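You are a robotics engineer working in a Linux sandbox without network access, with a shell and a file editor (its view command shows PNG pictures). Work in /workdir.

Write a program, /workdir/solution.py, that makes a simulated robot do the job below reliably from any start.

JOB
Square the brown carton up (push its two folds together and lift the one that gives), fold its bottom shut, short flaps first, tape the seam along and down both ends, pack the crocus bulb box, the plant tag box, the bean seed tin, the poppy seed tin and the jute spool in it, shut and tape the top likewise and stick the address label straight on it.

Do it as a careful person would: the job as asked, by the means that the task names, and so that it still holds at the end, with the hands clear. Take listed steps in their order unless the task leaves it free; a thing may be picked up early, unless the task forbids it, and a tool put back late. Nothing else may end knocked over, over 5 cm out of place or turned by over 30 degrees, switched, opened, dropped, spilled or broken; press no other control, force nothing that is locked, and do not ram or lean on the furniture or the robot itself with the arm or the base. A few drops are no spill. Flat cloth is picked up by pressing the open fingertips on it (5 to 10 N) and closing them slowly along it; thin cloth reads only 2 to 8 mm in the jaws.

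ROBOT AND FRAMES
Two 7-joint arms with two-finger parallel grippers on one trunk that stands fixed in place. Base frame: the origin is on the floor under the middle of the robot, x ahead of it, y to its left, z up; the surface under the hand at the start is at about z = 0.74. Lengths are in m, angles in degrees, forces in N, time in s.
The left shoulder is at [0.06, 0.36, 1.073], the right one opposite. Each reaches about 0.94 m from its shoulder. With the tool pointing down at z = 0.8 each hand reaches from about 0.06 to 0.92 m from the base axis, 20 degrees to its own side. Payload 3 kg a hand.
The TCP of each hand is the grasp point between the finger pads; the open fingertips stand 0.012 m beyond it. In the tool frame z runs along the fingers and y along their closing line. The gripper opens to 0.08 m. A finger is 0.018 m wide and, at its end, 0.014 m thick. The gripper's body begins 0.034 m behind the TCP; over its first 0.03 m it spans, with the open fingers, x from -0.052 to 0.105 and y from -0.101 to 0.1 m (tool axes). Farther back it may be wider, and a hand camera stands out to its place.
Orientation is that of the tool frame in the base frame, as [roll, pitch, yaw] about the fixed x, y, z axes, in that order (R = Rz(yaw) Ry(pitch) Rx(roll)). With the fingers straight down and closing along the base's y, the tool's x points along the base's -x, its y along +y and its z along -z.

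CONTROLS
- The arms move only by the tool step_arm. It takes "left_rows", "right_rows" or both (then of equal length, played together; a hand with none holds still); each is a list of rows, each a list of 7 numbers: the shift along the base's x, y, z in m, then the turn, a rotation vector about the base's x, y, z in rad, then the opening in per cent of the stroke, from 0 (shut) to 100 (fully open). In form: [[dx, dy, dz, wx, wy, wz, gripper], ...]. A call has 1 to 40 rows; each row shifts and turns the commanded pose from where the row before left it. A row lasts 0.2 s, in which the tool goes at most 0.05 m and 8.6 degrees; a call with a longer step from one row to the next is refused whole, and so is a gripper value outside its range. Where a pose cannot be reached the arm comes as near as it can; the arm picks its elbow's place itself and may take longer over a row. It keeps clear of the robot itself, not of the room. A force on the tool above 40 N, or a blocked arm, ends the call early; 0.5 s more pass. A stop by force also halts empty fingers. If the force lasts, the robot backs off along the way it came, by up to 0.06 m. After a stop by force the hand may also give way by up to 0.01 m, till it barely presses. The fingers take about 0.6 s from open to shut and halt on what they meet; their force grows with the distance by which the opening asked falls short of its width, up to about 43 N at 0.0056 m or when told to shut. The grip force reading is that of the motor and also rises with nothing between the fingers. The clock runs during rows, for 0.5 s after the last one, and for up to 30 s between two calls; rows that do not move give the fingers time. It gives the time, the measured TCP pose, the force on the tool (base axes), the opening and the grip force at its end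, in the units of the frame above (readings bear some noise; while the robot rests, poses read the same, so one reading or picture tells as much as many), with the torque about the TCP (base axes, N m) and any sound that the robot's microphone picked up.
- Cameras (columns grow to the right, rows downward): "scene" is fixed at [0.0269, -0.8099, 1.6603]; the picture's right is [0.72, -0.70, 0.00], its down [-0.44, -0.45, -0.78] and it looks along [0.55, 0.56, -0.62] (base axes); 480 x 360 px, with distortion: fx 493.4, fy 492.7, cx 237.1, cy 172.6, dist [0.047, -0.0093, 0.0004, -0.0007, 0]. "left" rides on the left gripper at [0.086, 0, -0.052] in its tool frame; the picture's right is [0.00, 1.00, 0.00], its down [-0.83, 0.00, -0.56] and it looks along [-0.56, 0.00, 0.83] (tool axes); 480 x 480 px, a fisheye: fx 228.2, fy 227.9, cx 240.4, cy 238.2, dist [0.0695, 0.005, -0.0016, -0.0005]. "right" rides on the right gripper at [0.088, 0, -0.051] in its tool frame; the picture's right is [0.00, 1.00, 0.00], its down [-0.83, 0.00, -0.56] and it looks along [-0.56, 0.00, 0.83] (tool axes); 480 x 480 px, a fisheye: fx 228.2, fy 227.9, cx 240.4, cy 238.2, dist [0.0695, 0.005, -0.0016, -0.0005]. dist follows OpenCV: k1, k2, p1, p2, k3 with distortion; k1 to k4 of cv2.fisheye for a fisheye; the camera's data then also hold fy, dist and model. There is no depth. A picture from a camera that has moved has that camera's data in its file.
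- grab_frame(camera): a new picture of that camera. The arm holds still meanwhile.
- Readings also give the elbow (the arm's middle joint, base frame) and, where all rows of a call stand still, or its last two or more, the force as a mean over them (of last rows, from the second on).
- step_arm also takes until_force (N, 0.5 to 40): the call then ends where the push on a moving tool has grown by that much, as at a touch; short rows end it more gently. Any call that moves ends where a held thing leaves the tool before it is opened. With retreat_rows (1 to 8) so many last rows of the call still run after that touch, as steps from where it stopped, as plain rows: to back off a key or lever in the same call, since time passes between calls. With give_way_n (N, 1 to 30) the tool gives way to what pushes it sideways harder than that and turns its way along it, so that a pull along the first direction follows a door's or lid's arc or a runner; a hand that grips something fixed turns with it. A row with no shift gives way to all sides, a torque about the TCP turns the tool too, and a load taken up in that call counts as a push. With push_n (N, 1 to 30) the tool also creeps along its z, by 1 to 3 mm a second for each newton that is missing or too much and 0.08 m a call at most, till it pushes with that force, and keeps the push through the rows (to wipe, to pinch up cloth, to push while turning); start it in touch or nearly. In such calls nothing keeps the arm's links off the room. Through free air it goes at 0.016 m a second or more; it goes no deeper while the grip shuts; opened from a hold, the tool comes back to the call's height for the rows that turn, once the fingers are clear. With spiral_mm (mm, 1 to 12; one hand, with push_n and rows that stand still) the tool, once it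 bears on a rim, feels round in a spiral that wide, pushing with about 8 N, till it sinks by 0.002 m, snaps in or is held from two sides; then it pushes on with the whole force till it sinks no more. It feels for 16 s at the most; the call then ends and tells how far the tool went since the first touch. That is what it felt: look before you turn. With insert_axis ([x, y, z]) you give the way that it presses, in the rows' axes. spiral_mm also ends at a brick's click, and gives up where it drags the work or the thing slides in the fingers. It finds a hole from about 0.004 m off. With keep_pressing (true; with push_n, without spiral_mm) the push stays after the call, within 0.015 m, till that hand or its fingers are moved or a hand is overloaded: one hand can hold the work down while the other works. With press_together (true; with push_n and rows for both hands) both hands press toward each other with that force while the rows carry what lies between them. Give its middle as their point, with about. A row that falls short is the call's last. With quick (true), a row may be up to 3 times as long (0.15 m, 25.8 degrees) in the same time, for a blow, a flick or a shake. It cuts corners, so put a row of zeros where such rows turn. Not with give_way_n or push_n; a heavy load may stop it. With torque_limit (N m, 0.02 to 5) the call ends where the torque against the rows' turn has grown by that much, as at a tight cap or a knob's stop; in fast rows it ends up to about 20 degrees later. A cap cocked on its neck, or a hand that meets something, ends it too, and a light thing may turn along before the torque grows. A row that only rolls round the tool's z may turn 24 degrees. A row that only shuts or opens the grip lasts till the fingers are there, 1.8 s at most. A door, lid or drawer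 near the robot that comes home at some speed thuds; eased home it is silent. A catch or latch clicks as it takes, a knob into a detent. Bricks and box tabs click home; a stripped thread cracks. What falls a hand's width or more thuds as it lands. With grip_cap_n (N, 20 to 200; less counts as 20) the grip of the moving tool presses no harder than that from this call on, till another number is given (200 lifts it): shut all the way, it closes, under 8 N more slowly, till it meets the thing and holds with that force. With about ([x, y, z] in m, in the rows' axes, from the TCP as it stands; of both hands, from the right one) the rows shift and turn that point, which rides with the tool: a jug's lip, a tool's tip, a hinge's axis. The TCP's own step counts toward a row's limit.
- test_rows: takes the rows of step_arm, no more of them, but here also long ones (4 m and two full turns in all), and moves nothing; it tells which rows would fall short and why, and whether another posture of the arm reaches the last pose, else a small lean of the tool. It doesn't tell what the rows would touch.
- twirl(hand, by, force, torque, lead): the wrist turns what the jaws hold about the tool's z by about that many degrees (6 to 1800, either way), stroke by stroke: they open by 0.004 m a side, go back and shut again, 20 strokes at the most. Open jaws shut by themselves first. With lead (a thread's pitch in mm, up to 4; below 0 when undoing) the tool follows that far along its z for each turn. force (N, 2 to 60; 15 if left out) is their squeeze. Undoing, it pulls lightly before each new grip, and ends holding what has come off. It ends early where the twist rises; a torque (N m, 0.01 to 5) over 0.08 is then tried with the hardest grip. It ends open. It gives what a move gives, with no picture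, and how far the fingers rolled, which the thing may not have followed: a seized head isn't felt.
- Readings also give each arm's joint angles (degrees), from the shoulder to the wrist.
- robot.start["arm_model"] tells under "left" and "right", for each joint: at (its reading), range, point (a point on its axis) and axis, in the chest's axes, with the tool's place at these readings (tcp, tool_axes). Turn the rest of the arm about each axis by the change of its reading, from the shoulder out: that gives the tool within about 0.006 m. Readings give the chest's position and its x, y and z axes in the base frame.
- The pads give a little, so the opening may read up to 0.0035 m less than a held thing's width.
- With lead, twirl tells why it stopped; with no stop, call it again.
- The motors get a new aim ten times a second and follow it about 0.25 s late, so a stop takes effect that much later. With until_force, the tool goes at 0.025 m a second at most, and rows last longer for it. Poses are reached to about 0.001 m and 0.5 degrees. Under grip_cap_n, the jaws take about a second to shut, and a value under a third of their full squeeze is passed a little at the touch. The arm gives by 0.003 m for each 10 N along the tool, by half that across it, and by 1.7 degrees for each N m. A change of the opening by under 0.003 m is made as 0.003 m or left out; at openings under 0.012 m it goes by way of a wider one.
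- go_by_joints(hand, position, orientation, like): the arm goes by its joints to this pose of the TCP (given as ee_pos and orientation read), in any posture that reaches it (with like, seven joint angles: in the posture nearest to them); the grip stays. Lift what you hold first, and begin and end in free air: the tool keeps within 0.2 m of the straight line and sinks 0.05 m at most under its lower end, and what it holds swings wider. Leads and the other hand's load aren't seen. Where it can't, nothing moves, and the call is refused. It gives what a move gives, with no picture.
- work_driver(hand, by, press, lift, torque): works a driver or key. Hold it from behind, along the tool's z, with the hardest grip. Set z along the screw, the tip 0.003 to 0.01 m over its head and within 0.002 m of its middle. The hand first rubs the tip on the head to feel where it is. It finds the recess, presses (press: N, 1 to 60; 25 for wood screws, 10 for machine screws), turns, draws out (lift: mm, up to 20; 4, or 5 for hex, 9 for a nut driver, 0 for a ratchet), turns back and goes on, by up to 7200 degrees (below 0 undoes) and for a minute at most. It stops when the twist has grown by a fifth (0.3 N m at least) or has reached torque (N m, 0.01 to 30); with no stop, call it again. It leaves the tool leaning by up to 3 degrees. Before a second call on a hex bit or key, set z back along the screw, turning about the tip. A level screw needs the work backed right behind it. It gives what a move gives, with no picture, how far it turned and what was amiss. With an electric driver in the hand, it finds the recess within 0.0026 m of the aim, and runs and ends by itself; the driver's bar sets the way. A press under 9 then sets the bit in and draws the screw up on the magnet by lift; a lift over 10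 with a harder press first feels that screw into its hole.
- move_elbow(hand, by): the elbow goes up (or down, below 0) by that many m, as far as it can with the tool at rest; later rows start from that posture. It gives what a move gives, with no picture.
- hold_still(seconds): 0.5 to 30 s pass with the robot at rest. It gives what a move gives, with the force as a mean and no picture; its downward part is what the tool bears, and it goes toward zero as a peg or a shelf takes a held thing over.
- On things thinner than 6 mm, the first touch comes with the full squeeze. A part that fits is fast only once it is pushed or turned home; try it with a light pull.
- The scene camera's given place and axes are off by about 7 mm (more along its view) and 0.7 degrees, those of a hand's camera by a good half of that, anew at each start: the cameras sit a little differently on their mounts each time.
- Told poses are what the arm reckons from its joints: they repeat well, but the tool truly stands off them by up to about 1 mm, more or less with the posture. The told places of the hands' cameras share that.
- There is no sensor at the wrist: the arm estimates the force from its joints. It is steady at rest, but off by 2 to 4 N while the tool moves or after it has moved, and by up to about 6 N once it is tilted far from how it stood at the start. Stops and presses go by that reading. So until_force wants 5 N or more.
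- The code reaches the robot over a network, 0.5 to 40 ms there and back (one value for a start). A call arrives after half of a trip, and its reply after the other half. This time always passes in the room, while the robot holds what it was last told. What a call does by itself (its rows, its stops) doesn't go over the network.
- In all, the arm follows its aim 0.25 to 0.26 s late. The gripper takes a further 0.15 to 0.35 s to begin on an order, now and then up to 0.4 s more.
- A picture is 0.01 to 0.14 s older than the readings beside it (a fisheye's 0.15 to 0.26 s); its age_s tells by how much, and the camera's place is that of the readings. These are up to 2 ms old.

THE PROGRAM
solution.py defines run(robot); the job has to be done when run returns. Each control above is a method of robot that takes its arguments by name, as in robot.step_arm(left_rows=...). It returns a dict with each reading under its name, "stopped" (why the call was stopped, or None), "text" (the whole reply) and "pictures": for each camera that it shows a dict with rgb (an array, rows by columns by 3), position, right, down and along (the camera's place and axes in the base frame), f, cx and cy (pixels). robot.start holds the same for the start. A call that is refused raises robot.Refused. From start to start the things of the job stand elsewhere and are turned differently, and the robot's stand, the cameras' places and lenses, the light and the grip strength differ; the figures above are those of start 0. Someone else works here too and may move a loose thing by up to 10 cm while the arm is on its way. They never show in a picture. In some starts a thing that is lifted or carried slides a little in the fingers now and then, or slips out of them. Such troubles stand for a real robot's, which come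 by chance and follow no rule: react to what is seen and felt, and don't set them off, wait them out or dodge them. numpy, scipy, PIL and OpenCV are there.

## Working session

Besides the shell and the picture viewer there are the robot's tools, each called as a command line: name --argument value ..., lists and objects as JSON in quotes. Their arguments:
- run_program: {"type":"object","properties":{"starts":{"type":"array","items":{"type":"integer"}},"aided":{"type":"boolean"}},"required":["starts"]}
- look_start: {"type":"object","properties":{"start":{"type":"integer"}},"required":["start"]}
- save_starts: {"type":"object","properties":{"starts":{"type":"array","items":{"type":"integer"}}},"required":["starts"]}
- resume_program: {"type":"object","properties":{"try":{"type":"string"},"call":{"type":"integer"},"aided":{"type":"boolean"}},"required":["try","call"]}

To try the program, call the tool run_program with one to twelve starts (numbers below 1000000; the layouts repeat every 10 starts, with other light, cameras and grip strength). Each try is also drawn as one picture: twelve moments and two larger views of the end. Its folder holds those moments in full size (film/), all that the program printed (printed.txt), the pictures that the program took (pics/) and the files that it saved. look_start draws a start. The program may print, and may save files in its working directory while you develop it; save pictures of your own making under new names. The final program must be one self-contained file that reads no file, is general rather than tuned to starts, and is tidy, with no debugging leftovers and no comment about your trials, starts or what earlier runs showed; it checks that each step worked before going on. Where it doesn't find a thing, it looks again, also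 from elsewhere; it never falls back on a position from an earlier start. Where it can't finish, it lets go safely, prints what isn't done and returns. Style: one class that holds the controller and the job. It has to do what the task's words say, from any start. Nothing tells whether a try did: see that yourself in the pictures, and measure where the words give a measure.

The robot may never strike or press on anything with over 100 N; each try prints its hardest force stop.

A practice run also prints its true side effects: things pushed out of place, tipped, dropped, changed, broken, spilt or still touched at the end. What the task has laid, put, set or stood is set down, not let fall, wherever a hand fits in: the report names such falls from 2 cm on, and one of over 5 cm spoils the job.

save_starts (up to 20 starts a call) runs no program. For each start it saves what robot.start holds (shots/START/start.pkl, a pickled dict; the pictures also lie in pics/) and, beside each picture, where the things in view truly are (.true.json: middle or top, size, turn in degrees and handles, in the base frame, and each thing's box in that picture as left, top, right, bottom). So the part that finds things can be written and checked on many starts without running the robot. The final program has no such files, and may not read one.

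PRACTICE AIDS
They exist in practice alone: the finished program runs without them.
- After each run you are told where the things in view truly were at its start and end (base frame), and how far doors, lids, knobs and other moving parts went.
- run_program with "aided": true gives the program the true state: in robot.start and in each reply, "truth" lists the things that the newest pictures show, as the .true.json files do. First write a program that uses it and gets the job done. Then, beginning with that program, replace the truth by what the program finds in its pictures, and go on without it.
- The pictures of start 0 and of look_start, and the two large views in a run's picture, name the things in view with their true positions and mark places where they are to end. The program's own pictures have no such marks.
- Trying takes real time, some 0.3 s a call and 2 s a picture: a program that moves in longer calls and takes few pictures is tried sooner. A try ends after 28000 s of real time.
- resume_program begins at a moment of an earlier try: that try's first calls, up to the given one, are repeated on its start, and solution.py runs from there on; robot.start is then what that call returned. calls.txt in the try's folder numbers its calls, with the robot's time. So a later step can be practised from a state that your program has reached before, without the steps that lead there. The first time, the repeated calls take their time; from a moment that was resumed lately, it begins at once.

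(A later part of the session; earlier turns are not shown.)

View /workdir/v/all_scene.png

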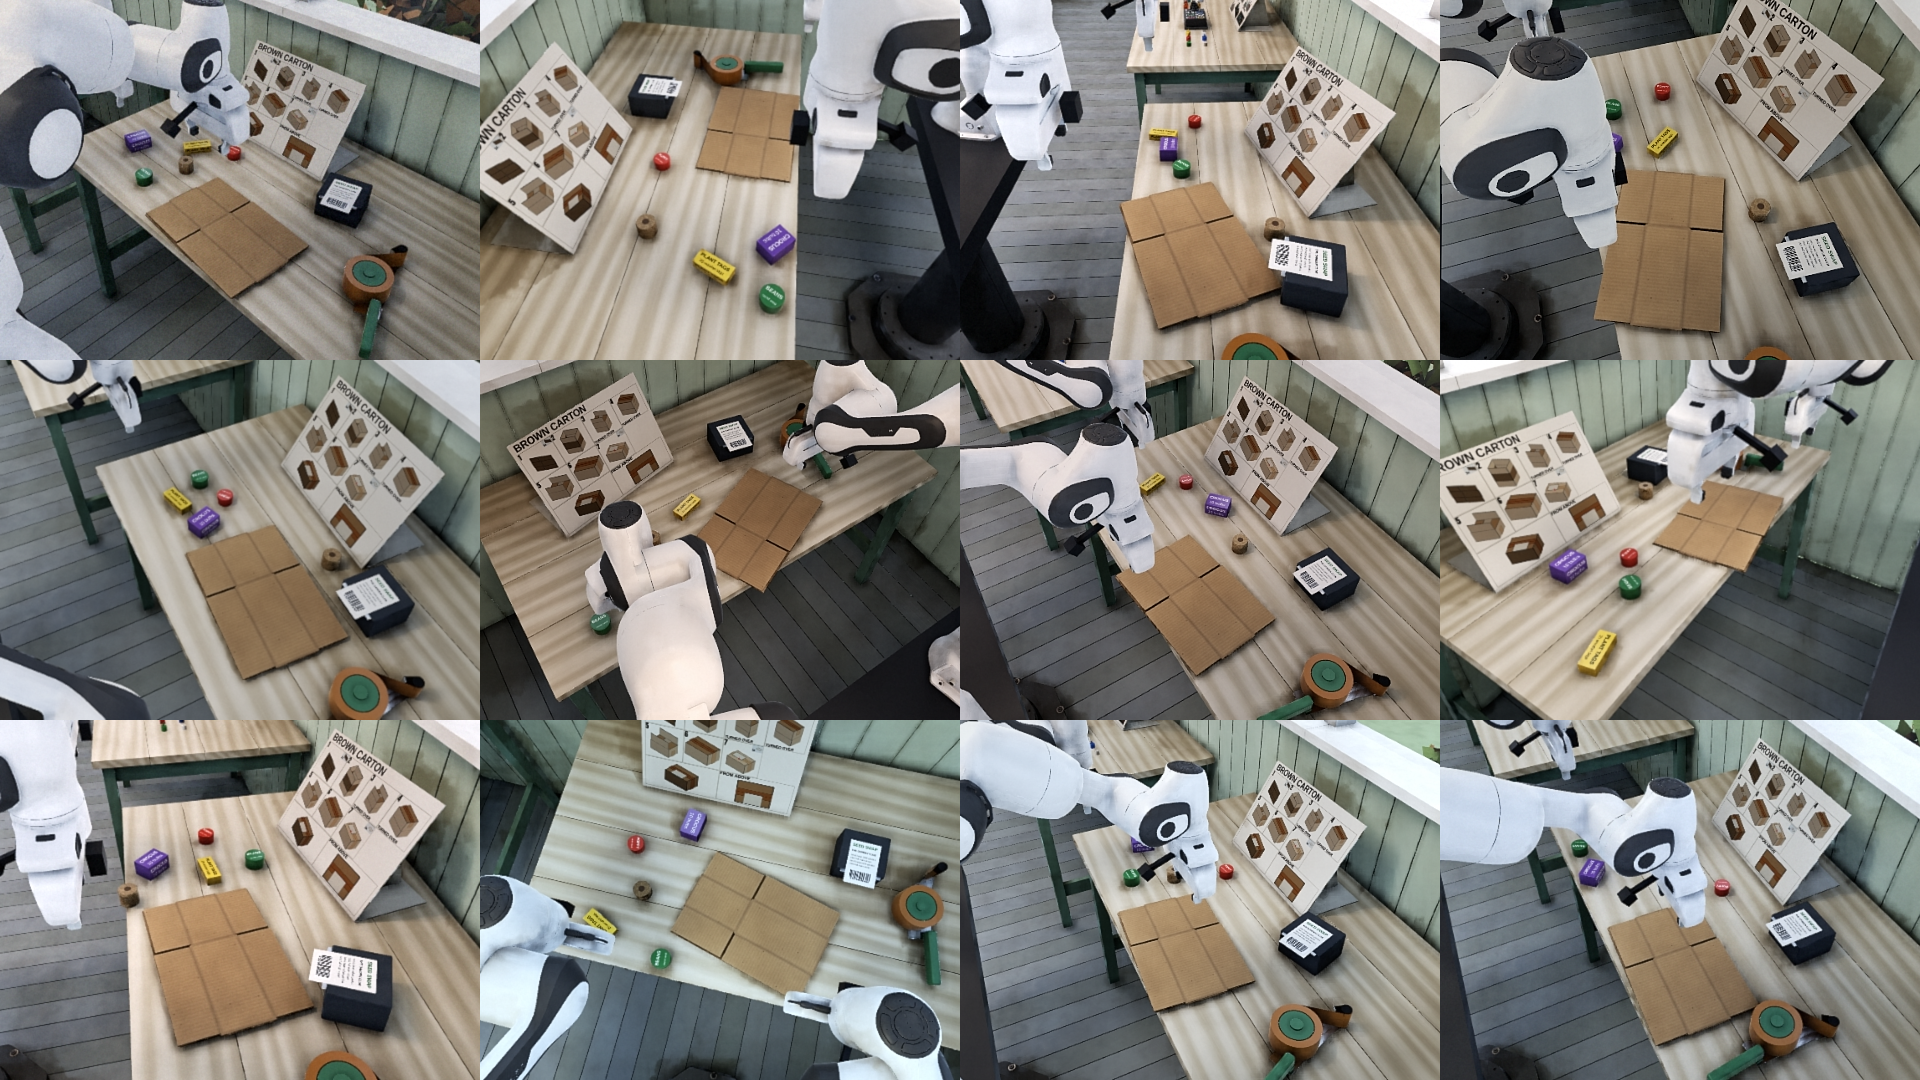

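View /workdir/v/all_right.png

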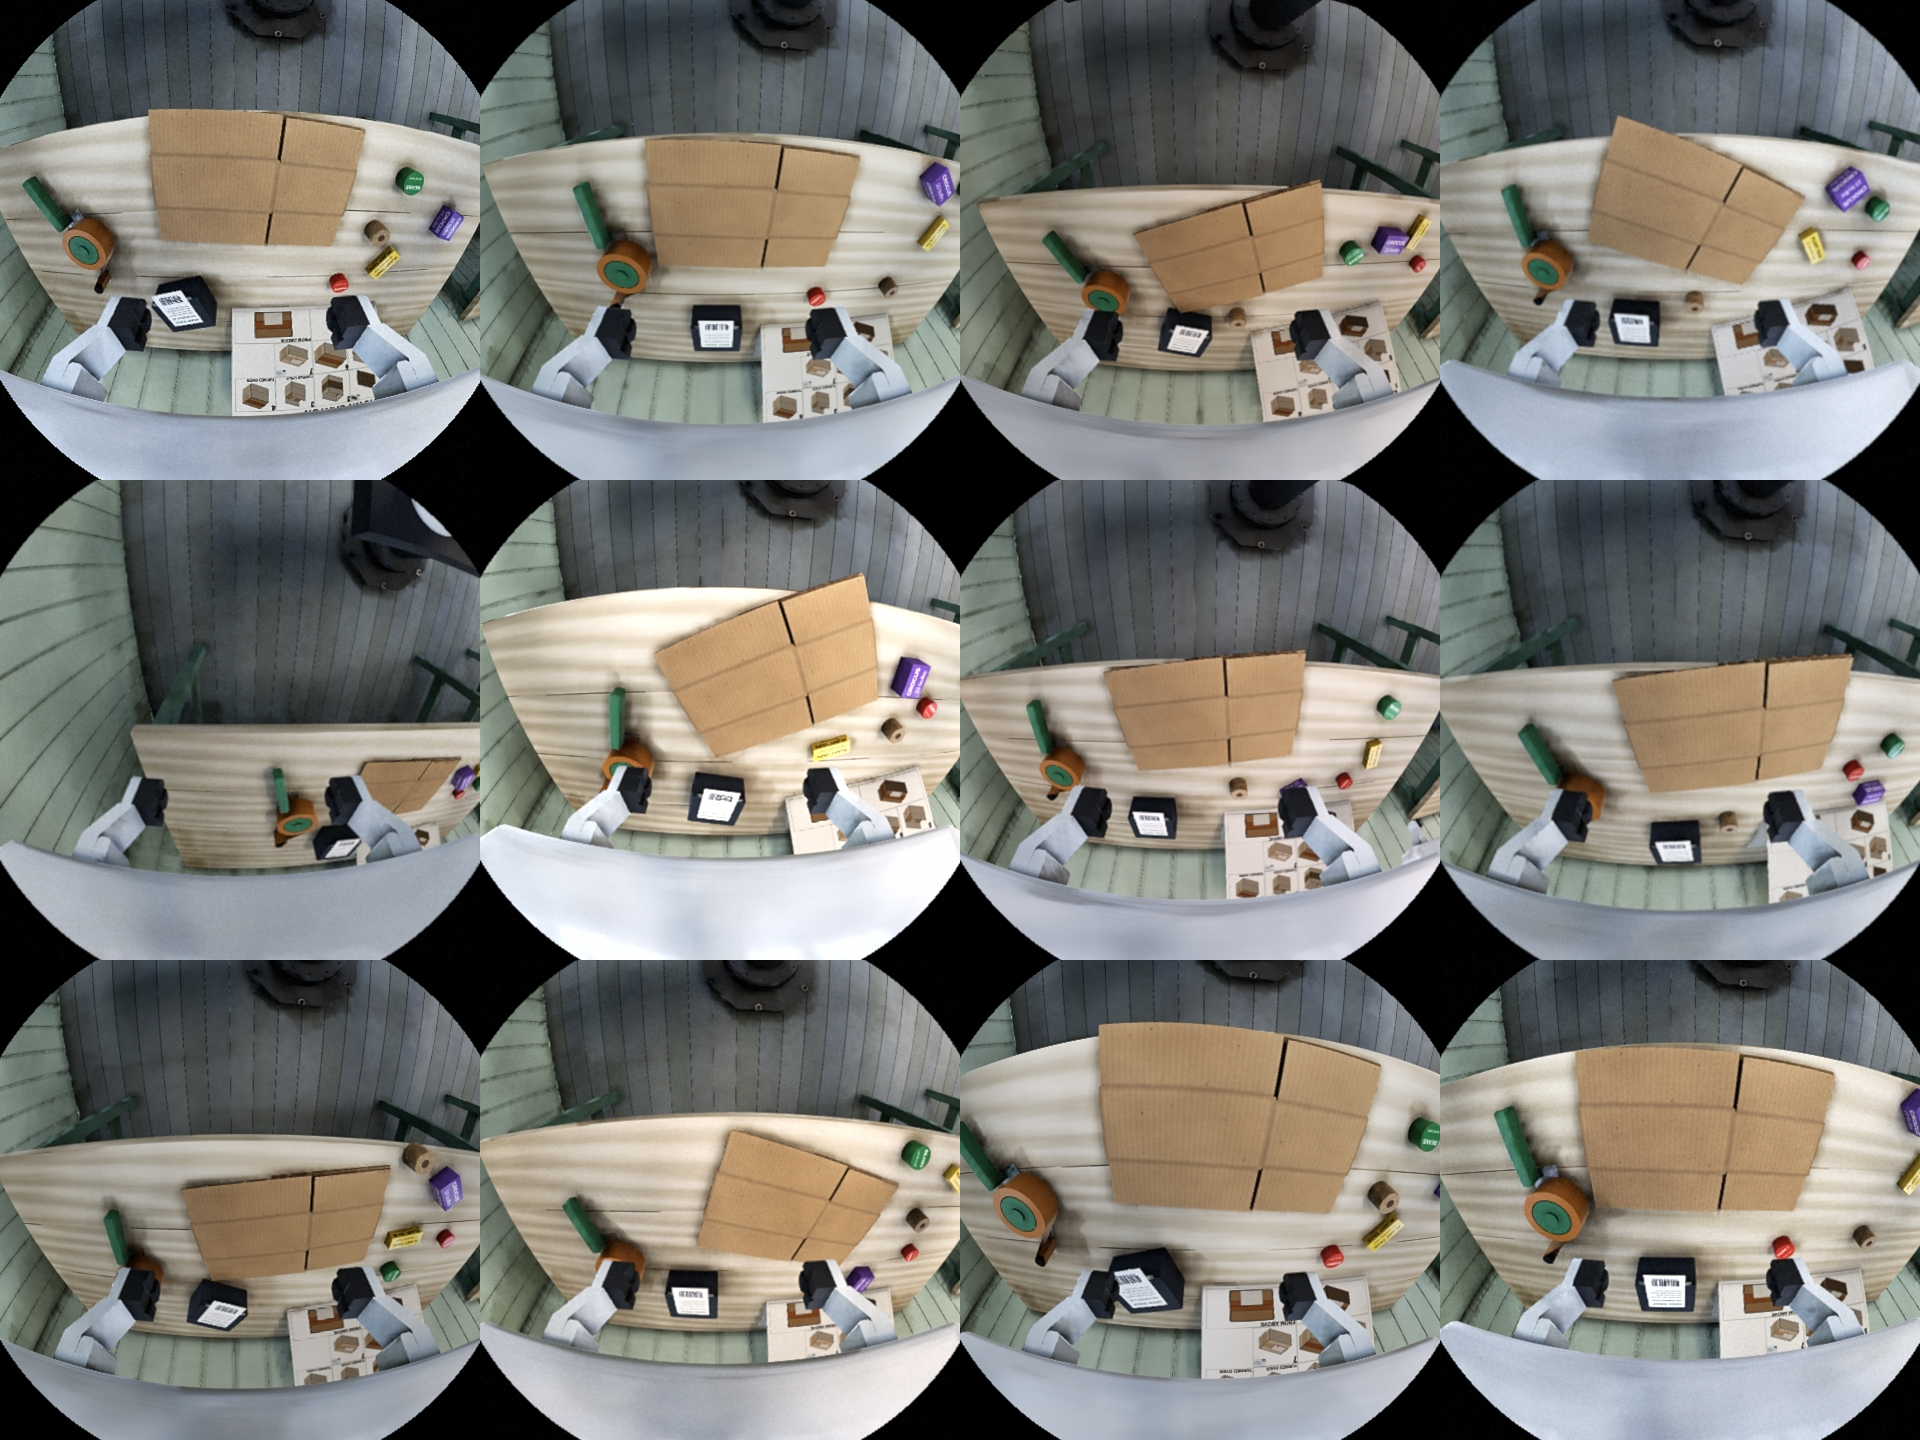

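View /workdir/v/r0.png

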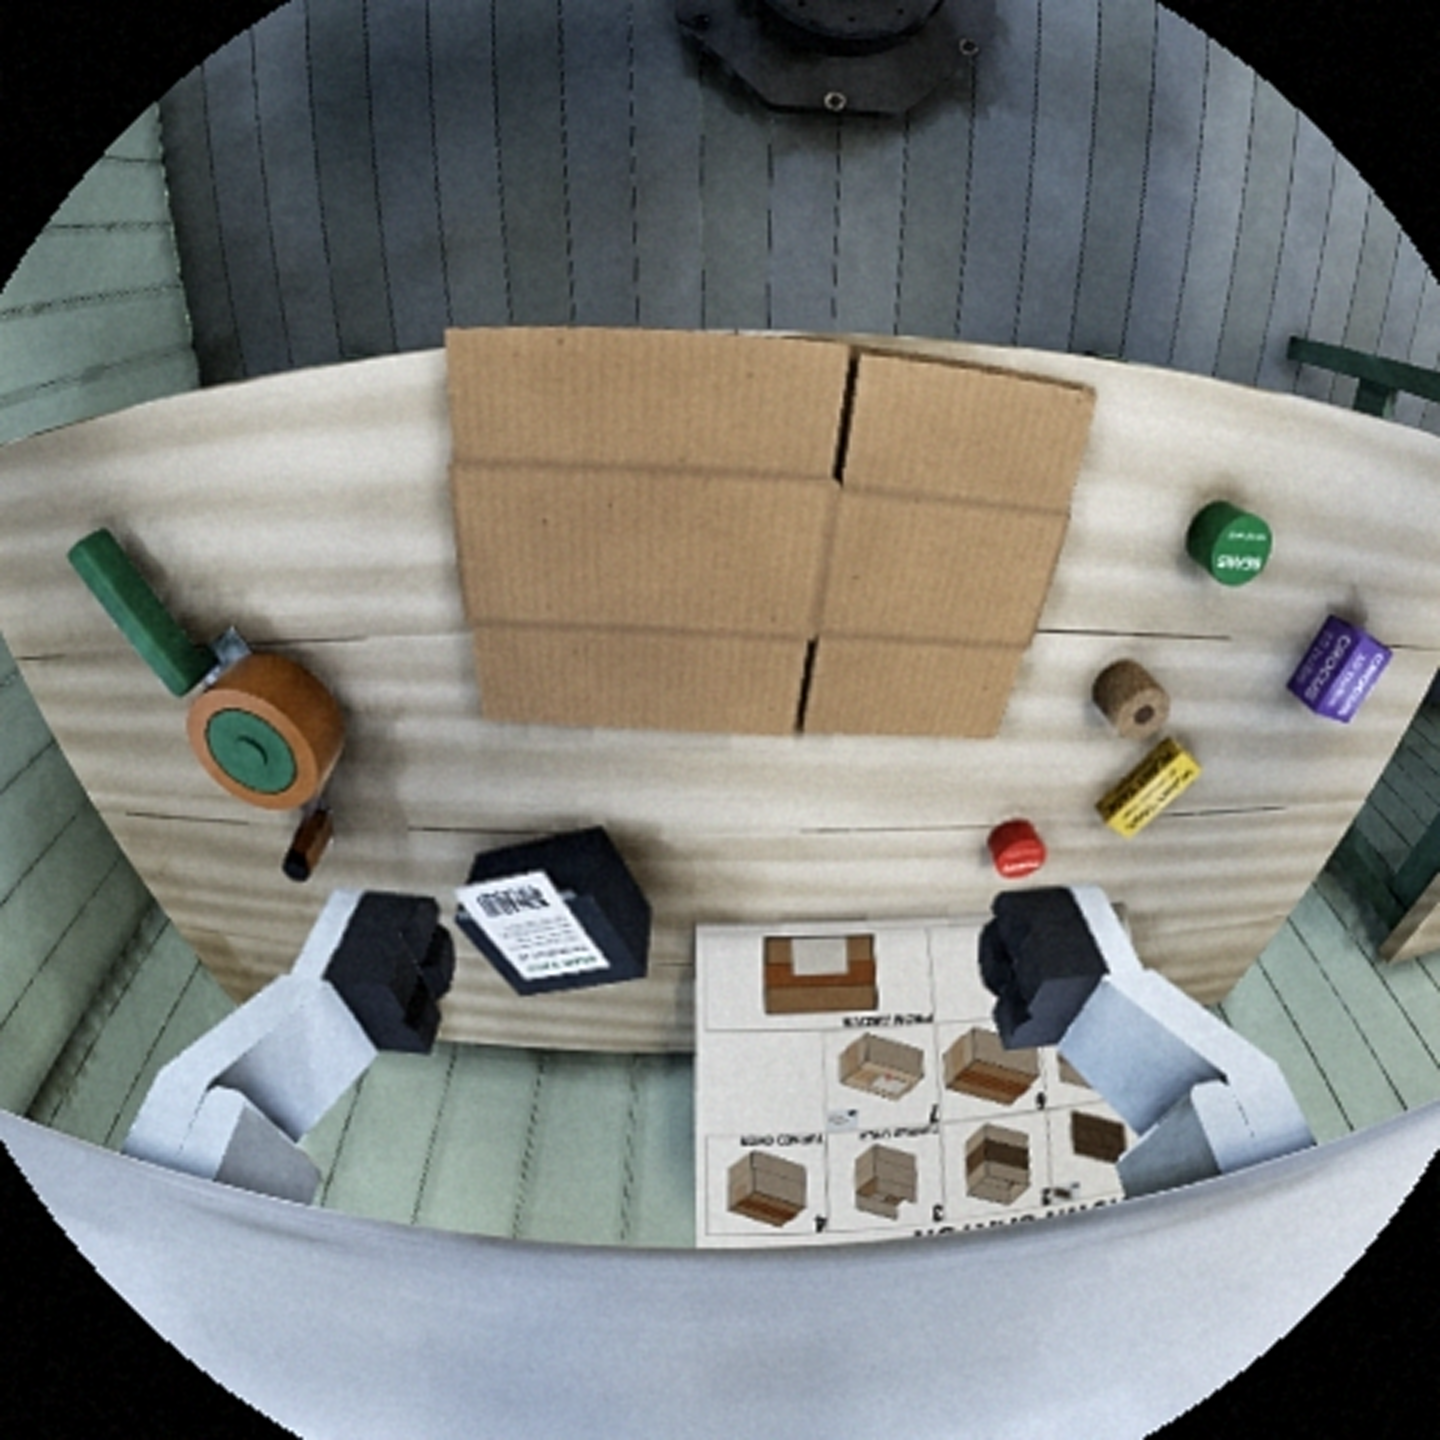

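```bash
cd /workdir; python3 -c "
import json,pickle
for i in range(20):
    T={}
    for c in ['scene','right','left']:
        for e in json.load(open(f'shots/{i}/pics/000_{c}.true.json'))['things']: T[e['name']]=e
    s=pickle.load(open(f'shots/{i}/start.pkl','rb'))
    print(i,'L',s['left_ee_pos'],s['left_orientation'],'R',s['right_ee_pos'],s['right_orientation'],s['chest position'], s['pictures']['scene']['position'])
    if i<11:
      for n,e in T.items():
        if 'moves' in e: continue
        print('    ',n,e.get('centre',e.get('top')),e['size'],e['yaw'],e.get('foot_top_z'))
"
```

```text
0 L [0.608, 0.266, 0.9893] [180.0, 0.0, -180.0] R [0.5778, -0.1726, 1.0809] [180.0, 0.0, 179.9] [-0.0, 0.0001, 1.0729] [ 0.0269 -0.8099  1.6603]
     brown carton [0.654, -0.068, 0.742] [0.22, 0.101, 0.004] -94.0 [0.74, 0.743]
     crocus bulb box [0.714, 0.325, 0.76] [0.07, 0.05, 0.04] -13.0 [0.74, 0.78]
     brown carton inside [0.61, -0.065, 0.818] [0.208, 0.138] -94.0 None
     plant tag box [0.835, 0.181, 0.752] [0.085, 0.036, 0.024] -32.0 [0.74, 0.764]
     bean seed tin [0.621, 0.165, 0.756] [0.05, 0.05, 0.032] -88.0 [0.74, 0.772]
     poppy seed tin [0.894, 0.074, 0.754] [0.044, 0.044, 0.028] -84.0 [0.74, 0.768]
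     jute spool [0.742, 0.123, 0.76] [0.044, 0.044, 0.04] 45.0 [0.74, 0.78]
     address label [0.91, -0.312, 0.815] [0.076, 0.114, 0.0] -73.0 [0.814, 0.816]
1 L [0.5349, 0.2302, 1.0794] [-180.0, 0.0, 180.0] R [0.5505, -0.2692, 1.0643] [179.9, 0.0, 179.9] [-0.0002, 0.0002, 1.0731] [0.6259 0.637  1.4819]
     brown carton [0.661, -0.138, 0.742] [0.22, 0.101, 0.004] -93.0 [0.74, 0.743]
     crocus bulb box [0.569, 0.177, 0.76] [0.07, 0.05, 0.04] 48.0 [0.74, 0.78]
     brown carton inside [0.616, -0.136, 0.818] [0.208, 0.138] -93.0 None
     plant tag box [0.695, 0.247, 0.752] [0.085, 0.036, 0.024] 155.0 [0.74, 0.764]
     bean seed tin [0.57, 0.3, 0.756] [0.05, 0.05, 0.032] 150.0 [0.74, 0.772]
     poppy seed tin [0.88, -0.035, 0.754] [0.044, 0.044, 0.028] 147.0 [0.74, 0.768]
     jute spool [0.861, 0.175, 0.76] [0.044, 0.044, 0.04] 18.0 [0.74, 0.78]
     address label [0.94, -0.28, 0.815] [0.076, 0.114, 0.0] -90.0 [0.814, 0.816]
2 L [0.5816, 0.1967, 1.0752] [-180.0, 0.0, 180.0] R [0.4529, -0.2572, 1.0644] [180.0, 0.0, -180.0] [-0.0001, 0.0, 1.0728] [ 0.6605 -0.7771  1.3962]
     brown carton [0.645, -0.111, 0.742] [0.22, 0.101, 0.004] -72.0 [0.74, 0.743]
     crocus bulb box [0.615, 0.17, 0.76] [0.07, 0.05, 0.04] 87.0 [0.74, 0.78]
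     brown carton inside [0.603, -0.124, 0.818] [0.208, 0.138] -72.0 None
     plant tag box [0.596, 0.262, 0.752] [0.085, 0.036, 0.024] -13.0 [0.74, 0.764]
     bean seed tin [0.651, 0.075, 0.756] [0.05, 0.05, 0.032] -45.0 [0.74, 0.772]
     poppy seed tin [0.698, 0.336, 0.754] [0.044, 0.044, 0.028] -123.0 [0.74, 0.768]
     jute spool [0.859, -0.169, 0.76] [0.044, 0.044, 0.04] -98.0 [0.74, 0.78]
     address label [0.876, -0.299, 0.815] [0.076, 0.114, 0.0] -107.0 [0.814, 0.816]
3 L [0.5132, 0.2571, 1.0031] [180.0, 0.0, -179.9] R [0.5517, -0.1674, 1.0618] [-179.9, 0.0, -179.9] [-0.0, -0.0001, 1.0732] [ 0.5869 -0.4996  1.6263]
     crocus bulb box [0.592, 0.159, 0.76] [0.07, 0.05, 0.04] -44.0 [0.74, 0.78]
     brown carton inside [0.656, -0.053, 0.818] [0.208, 0.138] -112.0 None
     plant tag box [0.734, 0.127, 0.752] [0.085, 0.036, 0.024] 37.0 [0.74, 0.764]
     bean seed tin [0.632, 0.267, 0.756] [0.05, 0.05, 0.032] -31.0 [0.74, 0.772]
     poppy seed tin [0.78, 0.295, 0.754] [0.044, 0.044, 0.028] -22.0 [0.74, 0.768]
     jute spool [0.895, -0.13, 0.76] [0.044, 0.044, 0.04] 25.0 [0.74, 0.78]
     address label [0.931, -0.277, 0.815] [0.076, 0.114, 0.0] -93.0 [0.814, 0.816]
4 L [0.5889, 0.2163, 1.0212] [180.0, 0.0, 180.0] R [0.3378, -0.6741, 1.0288] [-180.0, -0.1, 180.0] [0.0001, 0.0002, 1.0731] [ 0.3753 -0.7593  1.7245]
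     brown carton [0.744, -0.136, 0.742] [0.22, 0.101, 0.004] -94.0 [0.74, 0.743]
     crocus bulb box [0.707, 0.041, 0.76] [0.07, 0.05, 0.04] 19.0 [0.74, 0.78]
     brown carton inside [0.699, -0.133, 0.818] [0.208, 0.138] -94.0 None
     plant tag box [0.678, 0.152, 0.752] [0.085, 0.036, 0.024] -76.0 [0.74, 0.764]
     bean seed tin [0.766, 0.197, 0.756] [0.05, 0.05, 0.032] -2.0 [0.74, 0.772]
     poppy seed tin [0.799, 0.102, 0.754] [0.044, 0.044, 0.028] 127.0 [0.74, 0.768]
     jute spool [0.936, -0.211, 0.76] [0.044, 0.044, 0.04] -64.0 [0.74, 0.78]
     address label [0.919, -0.362, 0.815] [0.076, 0.114, 0.0] -93.0 [0.814, 0.816]
5 L [0.5181, 0.2427, 1.0005] [-180.0, 0.0, -180.0] R [0.5922, -0.2881, 1.0438] [-180.0, 0.0, 180.0] [-0.0001, 0.0, 1.073] [0.0387 0.3804 1.928 ]
     brown carton [0.635, -0.119, 0.742] [0.22, 0.101, 0.004] -66.0 [0.74, 0.743]
     crocus bulb box [0.643, 0.08, 0.76] [0.07, 0.05, 0.04] -179.0 [0.74, 0.78]
     brown carton inside [0.594, -0.137, 0.818] [0.208, 0.138] -66.0 None
     plant tag box [0.828, -0.049, 0.752] [0.085, 0.036, 0.024] -72.0 [0.74, 0.764]
     bean seed tin [0.626, 0.33, 0.756] [0.05, 0.05, 0.032] -91.0 [0.74, 0.772]
     poppy seed tin [0.715, 0.178, 0.754] [0.044, 0.044, 0.028] 58.0 [0.74, 0.768]
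     jute spool [0.775, 0.098, 0.76] [0.044, 0.044, 0.04] -141.0 [0.74, 0.78]
     address label [0.947, -0.299, 0.815] [0.076, 0.114, 0.0] -102.0 [0.814, 0.816]
6 L [0.6806, 0.1401, 1.0029] [-180.0, 0.0, -180.0] R [0.4651, -0.2703, 1.0709] [-180.0, 0.0, 179.9] [-0.0, -0.0, 1.073] [ 0.254  -0.8863  1.8259]
     brown carton [0.626, -0.173, 0.742] [0.22, 0.101, 0.004] -84.0 [0.74, 0.743]
     crocus bulb box [0.869, -0.008, 0.76] [0.07, 0.05, 0.04] -49.0 [0.74, 0.78]
     brown carton inside [0.582, -0.178, 0.818] [0.208, 0.138] -84.0 None
     plant tag box [0.745, 0.189, 0.752] [0.085, 0.036, 0.024] 18.0 [0.74, 0.764]
     bean seed tin [0.597, 0.163, 0.756] [0.05, 0.05, 0.032] 68.0 [0.74, 0.772]
     poppy seed tin [0.841, 0.138, 0.754] [0.044, 0.044, 0.028] 164.0 [0.74, 0.768]
     jute spool [0.836, -0.171, 0.76] [0.044, 0.044, 0.04] 46.0 [0.74, 0.78]
     address label [0.922, -0.396, 0.815] [0.076, 0.114, 0.0] -90.0 [0.814, 0.816]
7 L [0.4795, 0.1857, 1.0745] [180.0, 0.0, 179.9] R [0.4826, -0.2726, 0.9928] [180.0, 0.0, 179.9] [0.0001, -0.0, 1.0731] [0.2073 0.6892 1.388 ]
     brown carton [0.621, -0.095, 0.742] [0.22, 0.101, 0.004] -82.0 [0.74, 0.743]
     crocus bulb box [0.828, 0.226, 0.76] [0.07, 0.05, 0.04] -88.0 [0.74, 0.78]
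     brown carton inside [0.577, -0.101, 0.818] [0.208, 0.138] -82.0 None
     plant tag box [0.606, 0.366, 0.752] [0.085, 0.036, 0.024] 104.0 [0.74, 0.764]
     bean seed tin [0.665, 0.198, 0.756] [0.05, 0.05, 0.032] -24.0 [0.74, 0.772]
     poppy seed tin [0.735, 0.117, 0.754] [0.044, 0.044, 0.028] -90.0 [0.74, 0.768]
     jute spool [0.892, -0.155, 0.76] [0.044, 0.044, 0.04] 35.0 [0.74, 0.78]
     address label [0.935, -0.281, 0.815] [0.076, 0.114, 0.0] -84.0 [0.814, 0.816]
8 L [0.5055, 0.2064, 1.0279] [180.0, 0.0, 179.9] R [0.5339, -0.2472, 1.0184] [-180.0, 0.0, 180.0] [0.0, 0.0001, 1.0731] [ 0.6589 -0.7796  1.444 ]
     brown carton [0.744, -0.077, 0.742] [0.22, 0.101, 0.004] -83.0 [0.74, 0.743]
     crocus bulb box [0.64, 0.165, 0.76] [0.07, 0.05, 0.04] 43.0 [0.74, 0.78]
     brown carton inside [0.699, -0.083, 0.818] [0.208, 0.138] -83.0 None
     plant tag box [0.777, 0.121, 0.752] [0.085, 0.036, 0.024] -81.0 [0.74, 0.764]
     bean seed tin [0.897, 0.138, 0.756] [0.05, 0.05, 0.032] 4.0 [0.74, 0.772]
     poppy seed tin [0.793, 0.271, 0.754] [0.044, 0.044, 0.028] -57.0 [0.74, 0.768]
     jute spool [0.58, 0.055, 0.76] [0.044, 0.044, 0.04] 91.0 [0.74, 0.78]
     address label [0.955, -0.297, 0.815] [0.076, 0.114, 0.0] -117.0 [0.814, 0.816]
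9 L [0.546, 0.3483, 1.04] [180.0, 0.0, 179.9] R [0.5229, -0.1601, 1.0307] [180.0, 0.0, 179.9] [0.0001, 0.0, 1.0731] [0.5063 0.0527 1.7938]
     crocus bulb box [0.93, 0.217, 0.76] [0.07, 0.05, 0.04] 172.0 [0.74, 0.78]
     brown carton inside [0.685, 0.082, 0.818] [0.208, 0.138] -106.0 None
     plant tag box [0.613, 0.383, 0.752] [0.085, 0.036, 0.024] 63.0 [0.74, 0.764]
     bean seed tin [0.562, 0.209, 0.756] [0.05, 0.05, 0.032] 5.0 [0.74, 0.772]
     poppy seed tin [0.842, 0.354, 0.754] [0.044, 0.044, 0.028] -168.0 [0.74, 0.768]
     jute spool [0.721, 0.302, 0.76] [0.044, 0.044, 0.04] -94.0 [0.74, 0.78]
     address label [0.903, -0.228, 0.815] [0.076, 0.114, 0.0] -92.0 [0.814, 0.816]
10 L [0.5325, 0.2645, 0.988] [-180.0, 0.0, 180.0] R [0.6479, -0.1967, 0.9861] [180.0, 0.0, 179.9] [-0.0, -0.0, 1.0729] [ 0.3089 -0.9718  1.658 ]
     brown carton [0.654, -0.068, 0.742] [0.22, 0.101, 0.004] -94.0 [0.74, 0.743]
     crocus bulb box [0.714, 0.325, 0.76] [0.07, 0.05, 0.04] -13.0 [0.74, 0.78]
     brown carton inside [0.61, -0.065, 0.818] [0.208, 0.138] -94.0 None
     plant tag box [0.835, 0.181, 0.752] [0.085, 0.036, 0.024] -32.0 [0.74, 0.764]
     bean seed tin [0.621, 0.165, 0.756] [0.05, 0.05, 0.032] -88.0 [0.74, 0.772]
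     poppy seed tin [0.894, 0.074, 0.754] [0.044, 0.044, 0.028] -84.0 [0.74, 0.768]
     jute spool [0.742, 0.123, 0.76] [0.044, 0.044, 0.04] 45.0 [0.74, 0.78]
     address label [0.91, -0.312, 0.815] [0.076, 0.114, 0.0] -73.0 [0.814, 0.816]
11 L [0.5536, 0.2548, 1.0762] [-180.0, 0.0, -180.0] R [0.6296, -0.2469, 1.0108] [-180.0, 0.0, -180.0] [-0.0, 0.0001, 1.0731] [ 0.3494 -0.8666  1.7561]
12 L [0.5518, 0.2021, 1.045] [-180.0, 0.0, 179.9] R [0.5507, -0.2787, 1.0763] [-180.0, 0.0, -180.0] [0.0001, 0.0, 1.0731] [ 0.3445 -0.1076  1.7606]
13 L [0.5427, 0.2337, 1.0295] [179.9, -0.1, 180.0] R [0.6482, -0.2211, 0.9845] [180.0, 0.0, -180.0] [-0.0002, -0.0, 1.0729] [-0.1296  0.4171  2.2307]
14 L [0.5896, 0.1854, 1.0133] [-180.0, 0.0, 180.0] R [0.5318, -0.316, 0.9894] [-180.0, 0.1, -180.0] [-0.0001, 0.0001, 1.073] [ 0.513  -0.5427  1.6204]
15 L [0.5052, 0.1489, 1.0289] [-180.0, 0.0, -180.0] R [0.491, -0.2588, 1.035] [-180.0, 0.0, -180.0] [-0.0001, 0.0001, 1.073] [ 0.4838 -0.5807  1.616 ]
16 L [0.5278, 0.1062, 1.0394] [-180.0, 0.0, 180.0] R [0.5399, -0.3683, 1.0761] [179.9, 0.0, 179.9] [-0.0001, -0.0, 1.0729] [0.5453 0.6824 1.3481]
17 L [0.6274, 0.3028, 1.0024] [-180.0, 0.0, 180.0] R [0.3625, -0.6509, 1.0245] [180.0, -0.1, -179.8] [-0.0001, -0.0001, 1.073] [-0.1951  1.5738  2.2356]
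18 L [0.5213, 0.2155, 1.0191] [-180.0, 0.0, -180.0] R [0.646, -0.2579, 1.0336] [-180.0, 0.0, -179.9] [0.0, 0.0002, 1.0729] [0.1401 1.1619 1.9509]
19 L [0.4744, 0.2718, 1.013] [-180.0, 0.0, 179.8] R [0.4991, -0.1324, 1.0095] [-179.9, -0.1, -179.9] [0.0, -0.0001, 1.0732] [0.4434 0.7817 1.9177]
```

look_start --start 9

```text
time: 0.0
left_ee_pos: [0.546, 0.3483, 1.04]
left_orientation: [180.0, 0.0, 179.9]
left_contact_force: [0.0, 0.0, 0.0]
left_torque: [0.0, 0.0, 0.0]
left_grip_width: 0.0801
left_finger_force: 0.0
left_joint angles: [0.6, -8.4, 0.7, 133.1, 0.1, 55.3, 1.2]
left_elbow: [0.096, 0.359, 1.398]
right_ee_pos: [0.5229, -0.1601, 1.0307]
right_orientation: [180.0, 0.0, 179.9]
right_contact_force: [0.0, 0.0, 0.0]
right_torque: [0.0, 0.0, 0.0]
right_grip_width: 0.0801
right_finger_force: 0.0
right_joint angles: [18.3, -4.7, 5.0, 130.4, 0.5, 54.3, 23.0]
right_elbow: [0.1109, -0.336, 1.3951]
chest position: [0.0001, 0.0, 1.0731]
chest axes: [[1.0, -0.0002, 0.0], [0.0002, 1.0, 0.0], [0.0, 0.0, 1.0]]
pictures: runs/002_start9/pics/000_scene.png, runs/002_start9/pics/000_right.png, runs/002_start9/pics/000_left.png
```

```bash
cd /workdir; mkdir -p dev; cat > dev/base.py <<'EOF'
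import numpy as np, cv2, time
from scipy.spatial.transform import Rotation as Rot

def unit(v):
    v=np.asarray(v,float); return v/np.linalg.norm(v)
def frame(z, x=None, y=None):
    z=unit(z)
    if x is not None:
        x=np.asarray(x,float); x=unit(x-z*(x@z)); y=np.cross(z,x)
    else:
        y=np.asarray(y,float); y=unit(y-z*(y@z)); x=np.cross(y,z)
    return np.column_stack([x,y,z])
def rv(v): return Rot.from_rotvec(v).as_matrix()
def Rz(d): return rv([0,0,np.radians(d)])
DOWN=frame([0,0,-1],x=[-1,0,0])
class B:
    def __init__(s,robot):
        s.r=robot; s.last=robot.start; s.cmd={}; s.grip={}
        for h in ('left','right'):
            s.cmd[h]=s.pose(h); s.grip[h]=s.last[h+'_grip_width']/0.08*100
            s.grip[h]=min(100,max(0,s.grip[h]))
    def pose(s,h):
        return np.array(s.last[h+'_ee_pos']), Rot.from_euler('xyz',s.last[h+'_orientation'],degrees=True).as_matrix()
    def rows(s,h,p,R=None,g=None,v=0.04,w=7,n=None):
        p0,R0=s.pose(h)
        p=p0 if p is None else np.asarray(p,float)
        R=R0 if R is None else R
        if g is not None: s.grip[h]=g
        r=Rot.from_matrix(R@R0.T).as_rotvec()
        n=n or max(1,int(np.ceil(max(np.linalg.norm(p-p0)/v,np.degrees(np.linalg.norm(r))/w))))
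        return [[*((p-p0)/n),*(r/n),s.grip[h]] for _ in range(n)]
    def step(s,**k):
        for a in ('left_rows','right_rows'):
            if a in k: k[a]=[[float(x) for x in r] for r in k[a]]
        s.last=s.r.step_arm(**k); return s.last
    def move(s,h,p,R=None,g=None,v=0.04,w=7,n=None,**k):
        rows=s.rows(h,p,R,g,v,w,n)
        for i in range(0,len(rows),40):
            o=s.step(**{h+'_rows':rows[i:i+40]},**k)
            if o['stopped']: break
        q,Q=s.pose(h)
        print(h,'t',o['time'],'at',np.round(q,4),'err',None if p is None else np.round((q-p)*1000,1),None if R is None else round(np.degrees(Rot.from_matrix(Q@R.T).magnitude()),1),'F',o[h+'_contact_force'],'w',o[h+'_grip_width'],o['stopped'],o[h+'_joint angles'])
        return o
    def look(s,h,campos,target,up=(0,0,1)):
        a=unit(np.array(target)-np.array(campos))
        C=frame(a,y=np.array(up,float))
        T=np.column_stack([[0,1,0],unit([-0.8265,0,-0.563]),unit([-0.563,0,0.8265])])
        R=C@T.T
        p=np.array(campos)-R@np.array([0.087,0,-0.052])
        s.move(h,p,R)
        return s.r.grab_frame(camera=h)
EOF
cat > dev/e1.py <<'EOF'
def run(robot):
    b=B(robot)
    o=b.move('left',[0.6,0.27,1.05])
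    print(o['text']); print(o.keys()); print(o['pictures'].keys())
    for e in o.get('truth',[]): print(e)
    # board
    b.move('right',[0.55,-0.45,1.08])
    b.look('left',[0.72,0.03,1.07],[1.05,0.03,0.93],up=(0,0,1))
    b.look('left',[0.78,0.03,1.07],[1.05,0.03,0.95],up=(0,0,1))
    b.move('left',[0.6,0.27,1.05],DOWN)
    o=b.look('right',[0.62,-0.52,0.98],[0.70,-0.52,0.78],up=(1,0,0))
    print(o['text'])
    for e in o.get('truth',[]): print(e)
    b.look('right',[0.75,-0.33,0.98],[0.9,-0.31,0.8],up=(1,0,0))
    robot.grab_frame(camera='scene')
EOF
cat dev/base.py dev/e1.py > solution.py
```

```text
(no output)
```

run_program --starts '[0]' --aided true

```text
start 0: the program ran to its end; ended at 13 s after 12 calls; force stops 0; side effects: none; picture: runs/003_start0/film.png
truly, at the start (base frame, m): brown carton middle [0.654, -0.068, 0.742], turned -94.0 degrees; crocus bulb box middle [0.714, 0.325, 0.76], turned -13.0 degrees; brown carton inside top [0.61, -0.065, 0.818], turned -94.0 degrees; plant tag box middle [0.835, 0.181, 0.752], turned -32.0 degrees; bean seed tin middle [0.621, 0.165, 0.756], turned -88.0 degrees; poppy seed tin middle [0.894, 0.074, 0.754], turned -84.0 degrees; jute spool middle [0.742, 0.123, 0.76], turned 45.0 degrees; address label middle [0.91, -0.312, 0.815], turned -73.0 degrees; brown carton back bottom flap middle [0.554, -0.211, 0.751], turned to 0.0 degrees (shut 90.0, open 0.0); brown carton back wall middle [0.643, -0.218, 0.751], turned to 178.0 degrees (shut 90.0, open 0.0); brown carton right bottom flap middle [0.555, -0.246, 0.744], turned to -0.0 degrees (shut 90.0, open 0.0); brown carton right wall middle [0.64, -0.253, 0.744], turned to 2.0 degrees (shut 90.0, open 0.0); brown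 carton front bottom flap middle [0.565, -0.062, 0.742], turned to 0.0 degrees (shut 90.0, open 0.0); brown carton left bottom flap middle [0.572, -0.027, 0.748], turned to 0.0 degrees (shut 90.0, open 0.0); brown carton back top flap middle [0.731, -0.224, 0.751], turned to 0.0 degrees (shut 90.0, open 0.0); brown carton left wall middle [0.657, -0.033, 0.748], turned to 2.0 degrees (shut 90.0, open 0.0)
truly, at the end (base frame, m): plant tag box middle [0.835, 0.181, 0.752], turned -32.0 degrees; poppy seed tin middle [0.894, 0.074, 0.754], turned -84.0 degrees; jute spool middle [0.742, 0.123, 0.76], turned 45.0 degrees; address label middle [0.91, -0.312, 0.815], turned -73.0 degrees; label feeder middle [0.935, -0.305, 0.777], turned -73.0 degrees; brown carton back top flap middle [0.731, -0.224, 0.751], turned to 0.0 degrees (shut 90.0, open 0.0); green tape gun middle [0.729, -0.527, 0.769], turned 24.0 degrees; brown carton right wall middle [0.64, -0.253, 0.744], turned to 2.0 degrees (shut 90.0, open 0.0); brown carton back wall middle [0.643, -0.218, 0.751], turned to 178.0 degrees (shut 90.0, open 0.0); carton leaflet middle [1.088, 0.017, 0.873], turned -90.0 degrees; brown carton front top flap middle [0.743, -0.075, 0.742], turned to 0.0 degrees (shut 90.0, open 0.0); brown carton right bottom flap middle [0.555, -0.246, 0.744], turned to -0.0 degrees (shut 90.0, open 0.0); brown carton left top flap middle [0.741, -0.04, 0.748], turned to 0.0 degrees (shut 90.0, open 0.0); brown carton back bottom flap middle [0.554, -0.211, 0.751], turned to 0.0 degrees (shut 90.0, open 0.0); brown carton left wall middle [0.657, -0.033, 0.748], turned to 2.0 degrees (shut 90.0, open 0.0); brown carton front bottom flap middle [0.565, -0.062, 0.742], turned to 0.0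 degrees (shut 90.0, open 0.0)
truly, parts that move: brown carton back bottom flap turns from 90 (shut) to 0 (open) degrees: 0 at the start, 0 to 0 on the way, 0 at the end; brown carton back wall turns from 90 (shut) to 0 (open) degrees: 178 at the start, 178 to 178 on the way, 178 at the end; brown carton right bottom flap turns from 90 (shut) to 0 (open) degrees: -0 at the start, -0 to -0 on the way, -0 at the end; brown carton right wall turns from 90 (shut) to 0 (open) degrees: 2 at the start, 2 to 2 on the way, 2 at the end; brown carton front bottom flap turns from 90 (shut) to 0 (open) degrees: 0 at the start, 0 to 0 on the way, 0 at the end; brown carton left bottom flap turns from 90 (shut) to 0 (open) degrees: 0 at the start, 0 to 0 on the way, 0 at the end; brown carton back top flap turns from 90 (shut) to 0 (open) degrees: 0 at the start, 0 to 0 on the way, 0 at the end; brown carton left wall turns from 90 (shut) to 0 (open) degrees: 2 at the start, 2 to 2 on the way, 2 at the end
 'tilt': 0, 'foot_top_z': [0.74, 0.764]}
{'name': 'bean seed tin', 'centre': [0.621, 0.165, 0.756], 'size': [0.05, 0.05, 0.032], 'yaw': -88.0, 'tilt': 0, 'foot_top_z': [0.74, 0.772]}
{'name': 'poppy seed tin', 'centre': [0.894, 0.074, 0.754], 'size': [0.044, 0.044, 0.028], 'yaw': -84.0, 'tilt': 0, 'foot_top_z': [0.74, 0.768]}
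{'name': 'jute spool', 'centre': [0.742, 0.123, 0.76], 'size': [0.044, 0.044, 0.04], 'yaw': 45.0, 'tilt': 0, 'foot_top_z': [0.74, 0.78]}
{'name': 'address label', 'centre': [0.91, -0.312, 0.815], 'size': [0.076, 0.114, 0.0], 'yaw': -73.0, 'tilt': 0, 'foot_top_z': [0.814, 0.816]}
{'name': 'green tape gun', 'centre': [0.729, -0.527, 0.769], 'size': [0.307, 0.125, 0.058], 'yaw': 24.0, 'tilt': 0, 'foot_top_z': [0.74, 0.798], 'handles': [[0.651, -0.58, 0.769]]}
{'name': 'brown carton right top flap', 'centre': [0.725, -0.259, 0.744], 'handles': [[0.754, -0.261, 0.744]], 'moves': 'turns', 'axis': [-0.08, -1.0, 0.03], 'pivot': [0.687, -0.256, 0.744], 'now': -0.0, 'shut_open': [90.0, 0.0]}
{'name': 'brown carton right wall', 'centre': [0.64, -0.253, 0.744], 'moves': 'turns', 'axis': [-1.0, 0.08, 0.0], 'pivot': [0.646, -0.178, 0.743], 'now': 2.0, 'shut_open': [90.0, 0.0]}
{'name': 'carton leaflet', 'centre': [1.088, 0.017, 0.873], 'size': [0.42, 0.193, 0.265], 'yaw': -90.0, 'tilt': 0, 'foot_top_z': [0.74, 1.005]}
{'name': 'brown carton back top flap', 'centre': [0.731, -0.224, 0.751], 'handles': [[0.761, -0.227, 0.751]], 'moves': 'turns', 'axis': [0.08, 1.0, 0.0], 'pivot': [0.693, -0.222, 0.751], 'now': 0.0, 'shut_open': [90.0, 0.0]}
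{'name': 'brown carton back wall', 'centre': [0.643, -0.218, 0.751], 'moves': 'turns', 'axis': [-1.0, 0.08, 0.0], 'pivot': [0.634, -0.327, 0.749], 'now': 178.0, 'shut_open': [90.0, 0.0]}
{'name': 'brown carton right bottom flap', 'centre': [0.555, -0.246, 0.744], 'handles': [[0.527, -0.22, 0.744]], 'moves': 'turns', 'axis': [0.08, 1.0, -0.03], 'pivot': [0.593, -0.249, 0.744], 'now': -0.0, 'shut_open': [90.0, 0.0]}
{'name': 'label feeder', 'centre': [0.935, -0.305, 0.777], 'size': [0.12, 0.118, 0.075], 'yaw': -73.0, 'tilt': 0, 'foot_top_z': [0.74, 0.815]}
{'name': 'brown carton left top flap', 'centre': [0.741, -0.04, 0.748], 'handles': [[0.771, -0.042, 0.748]], 'moves': 'turns', 'axis': [0.08, 1.0, -0.03], 'pivot': [0.703, -0.037, 0.748], 'now': 0.0, 'shut_open': [90.0, 0.0]}
right t 12.9 at [ 0.8413 -0.3253  0.9363] err [-0.2 -0.1 -0.3] 0.2 F [0.2, -0.3, 1.4] w 0.08 None [4.3, 48.7, -4.6, 66.3, 10.9, 60.0, -3.3]
```

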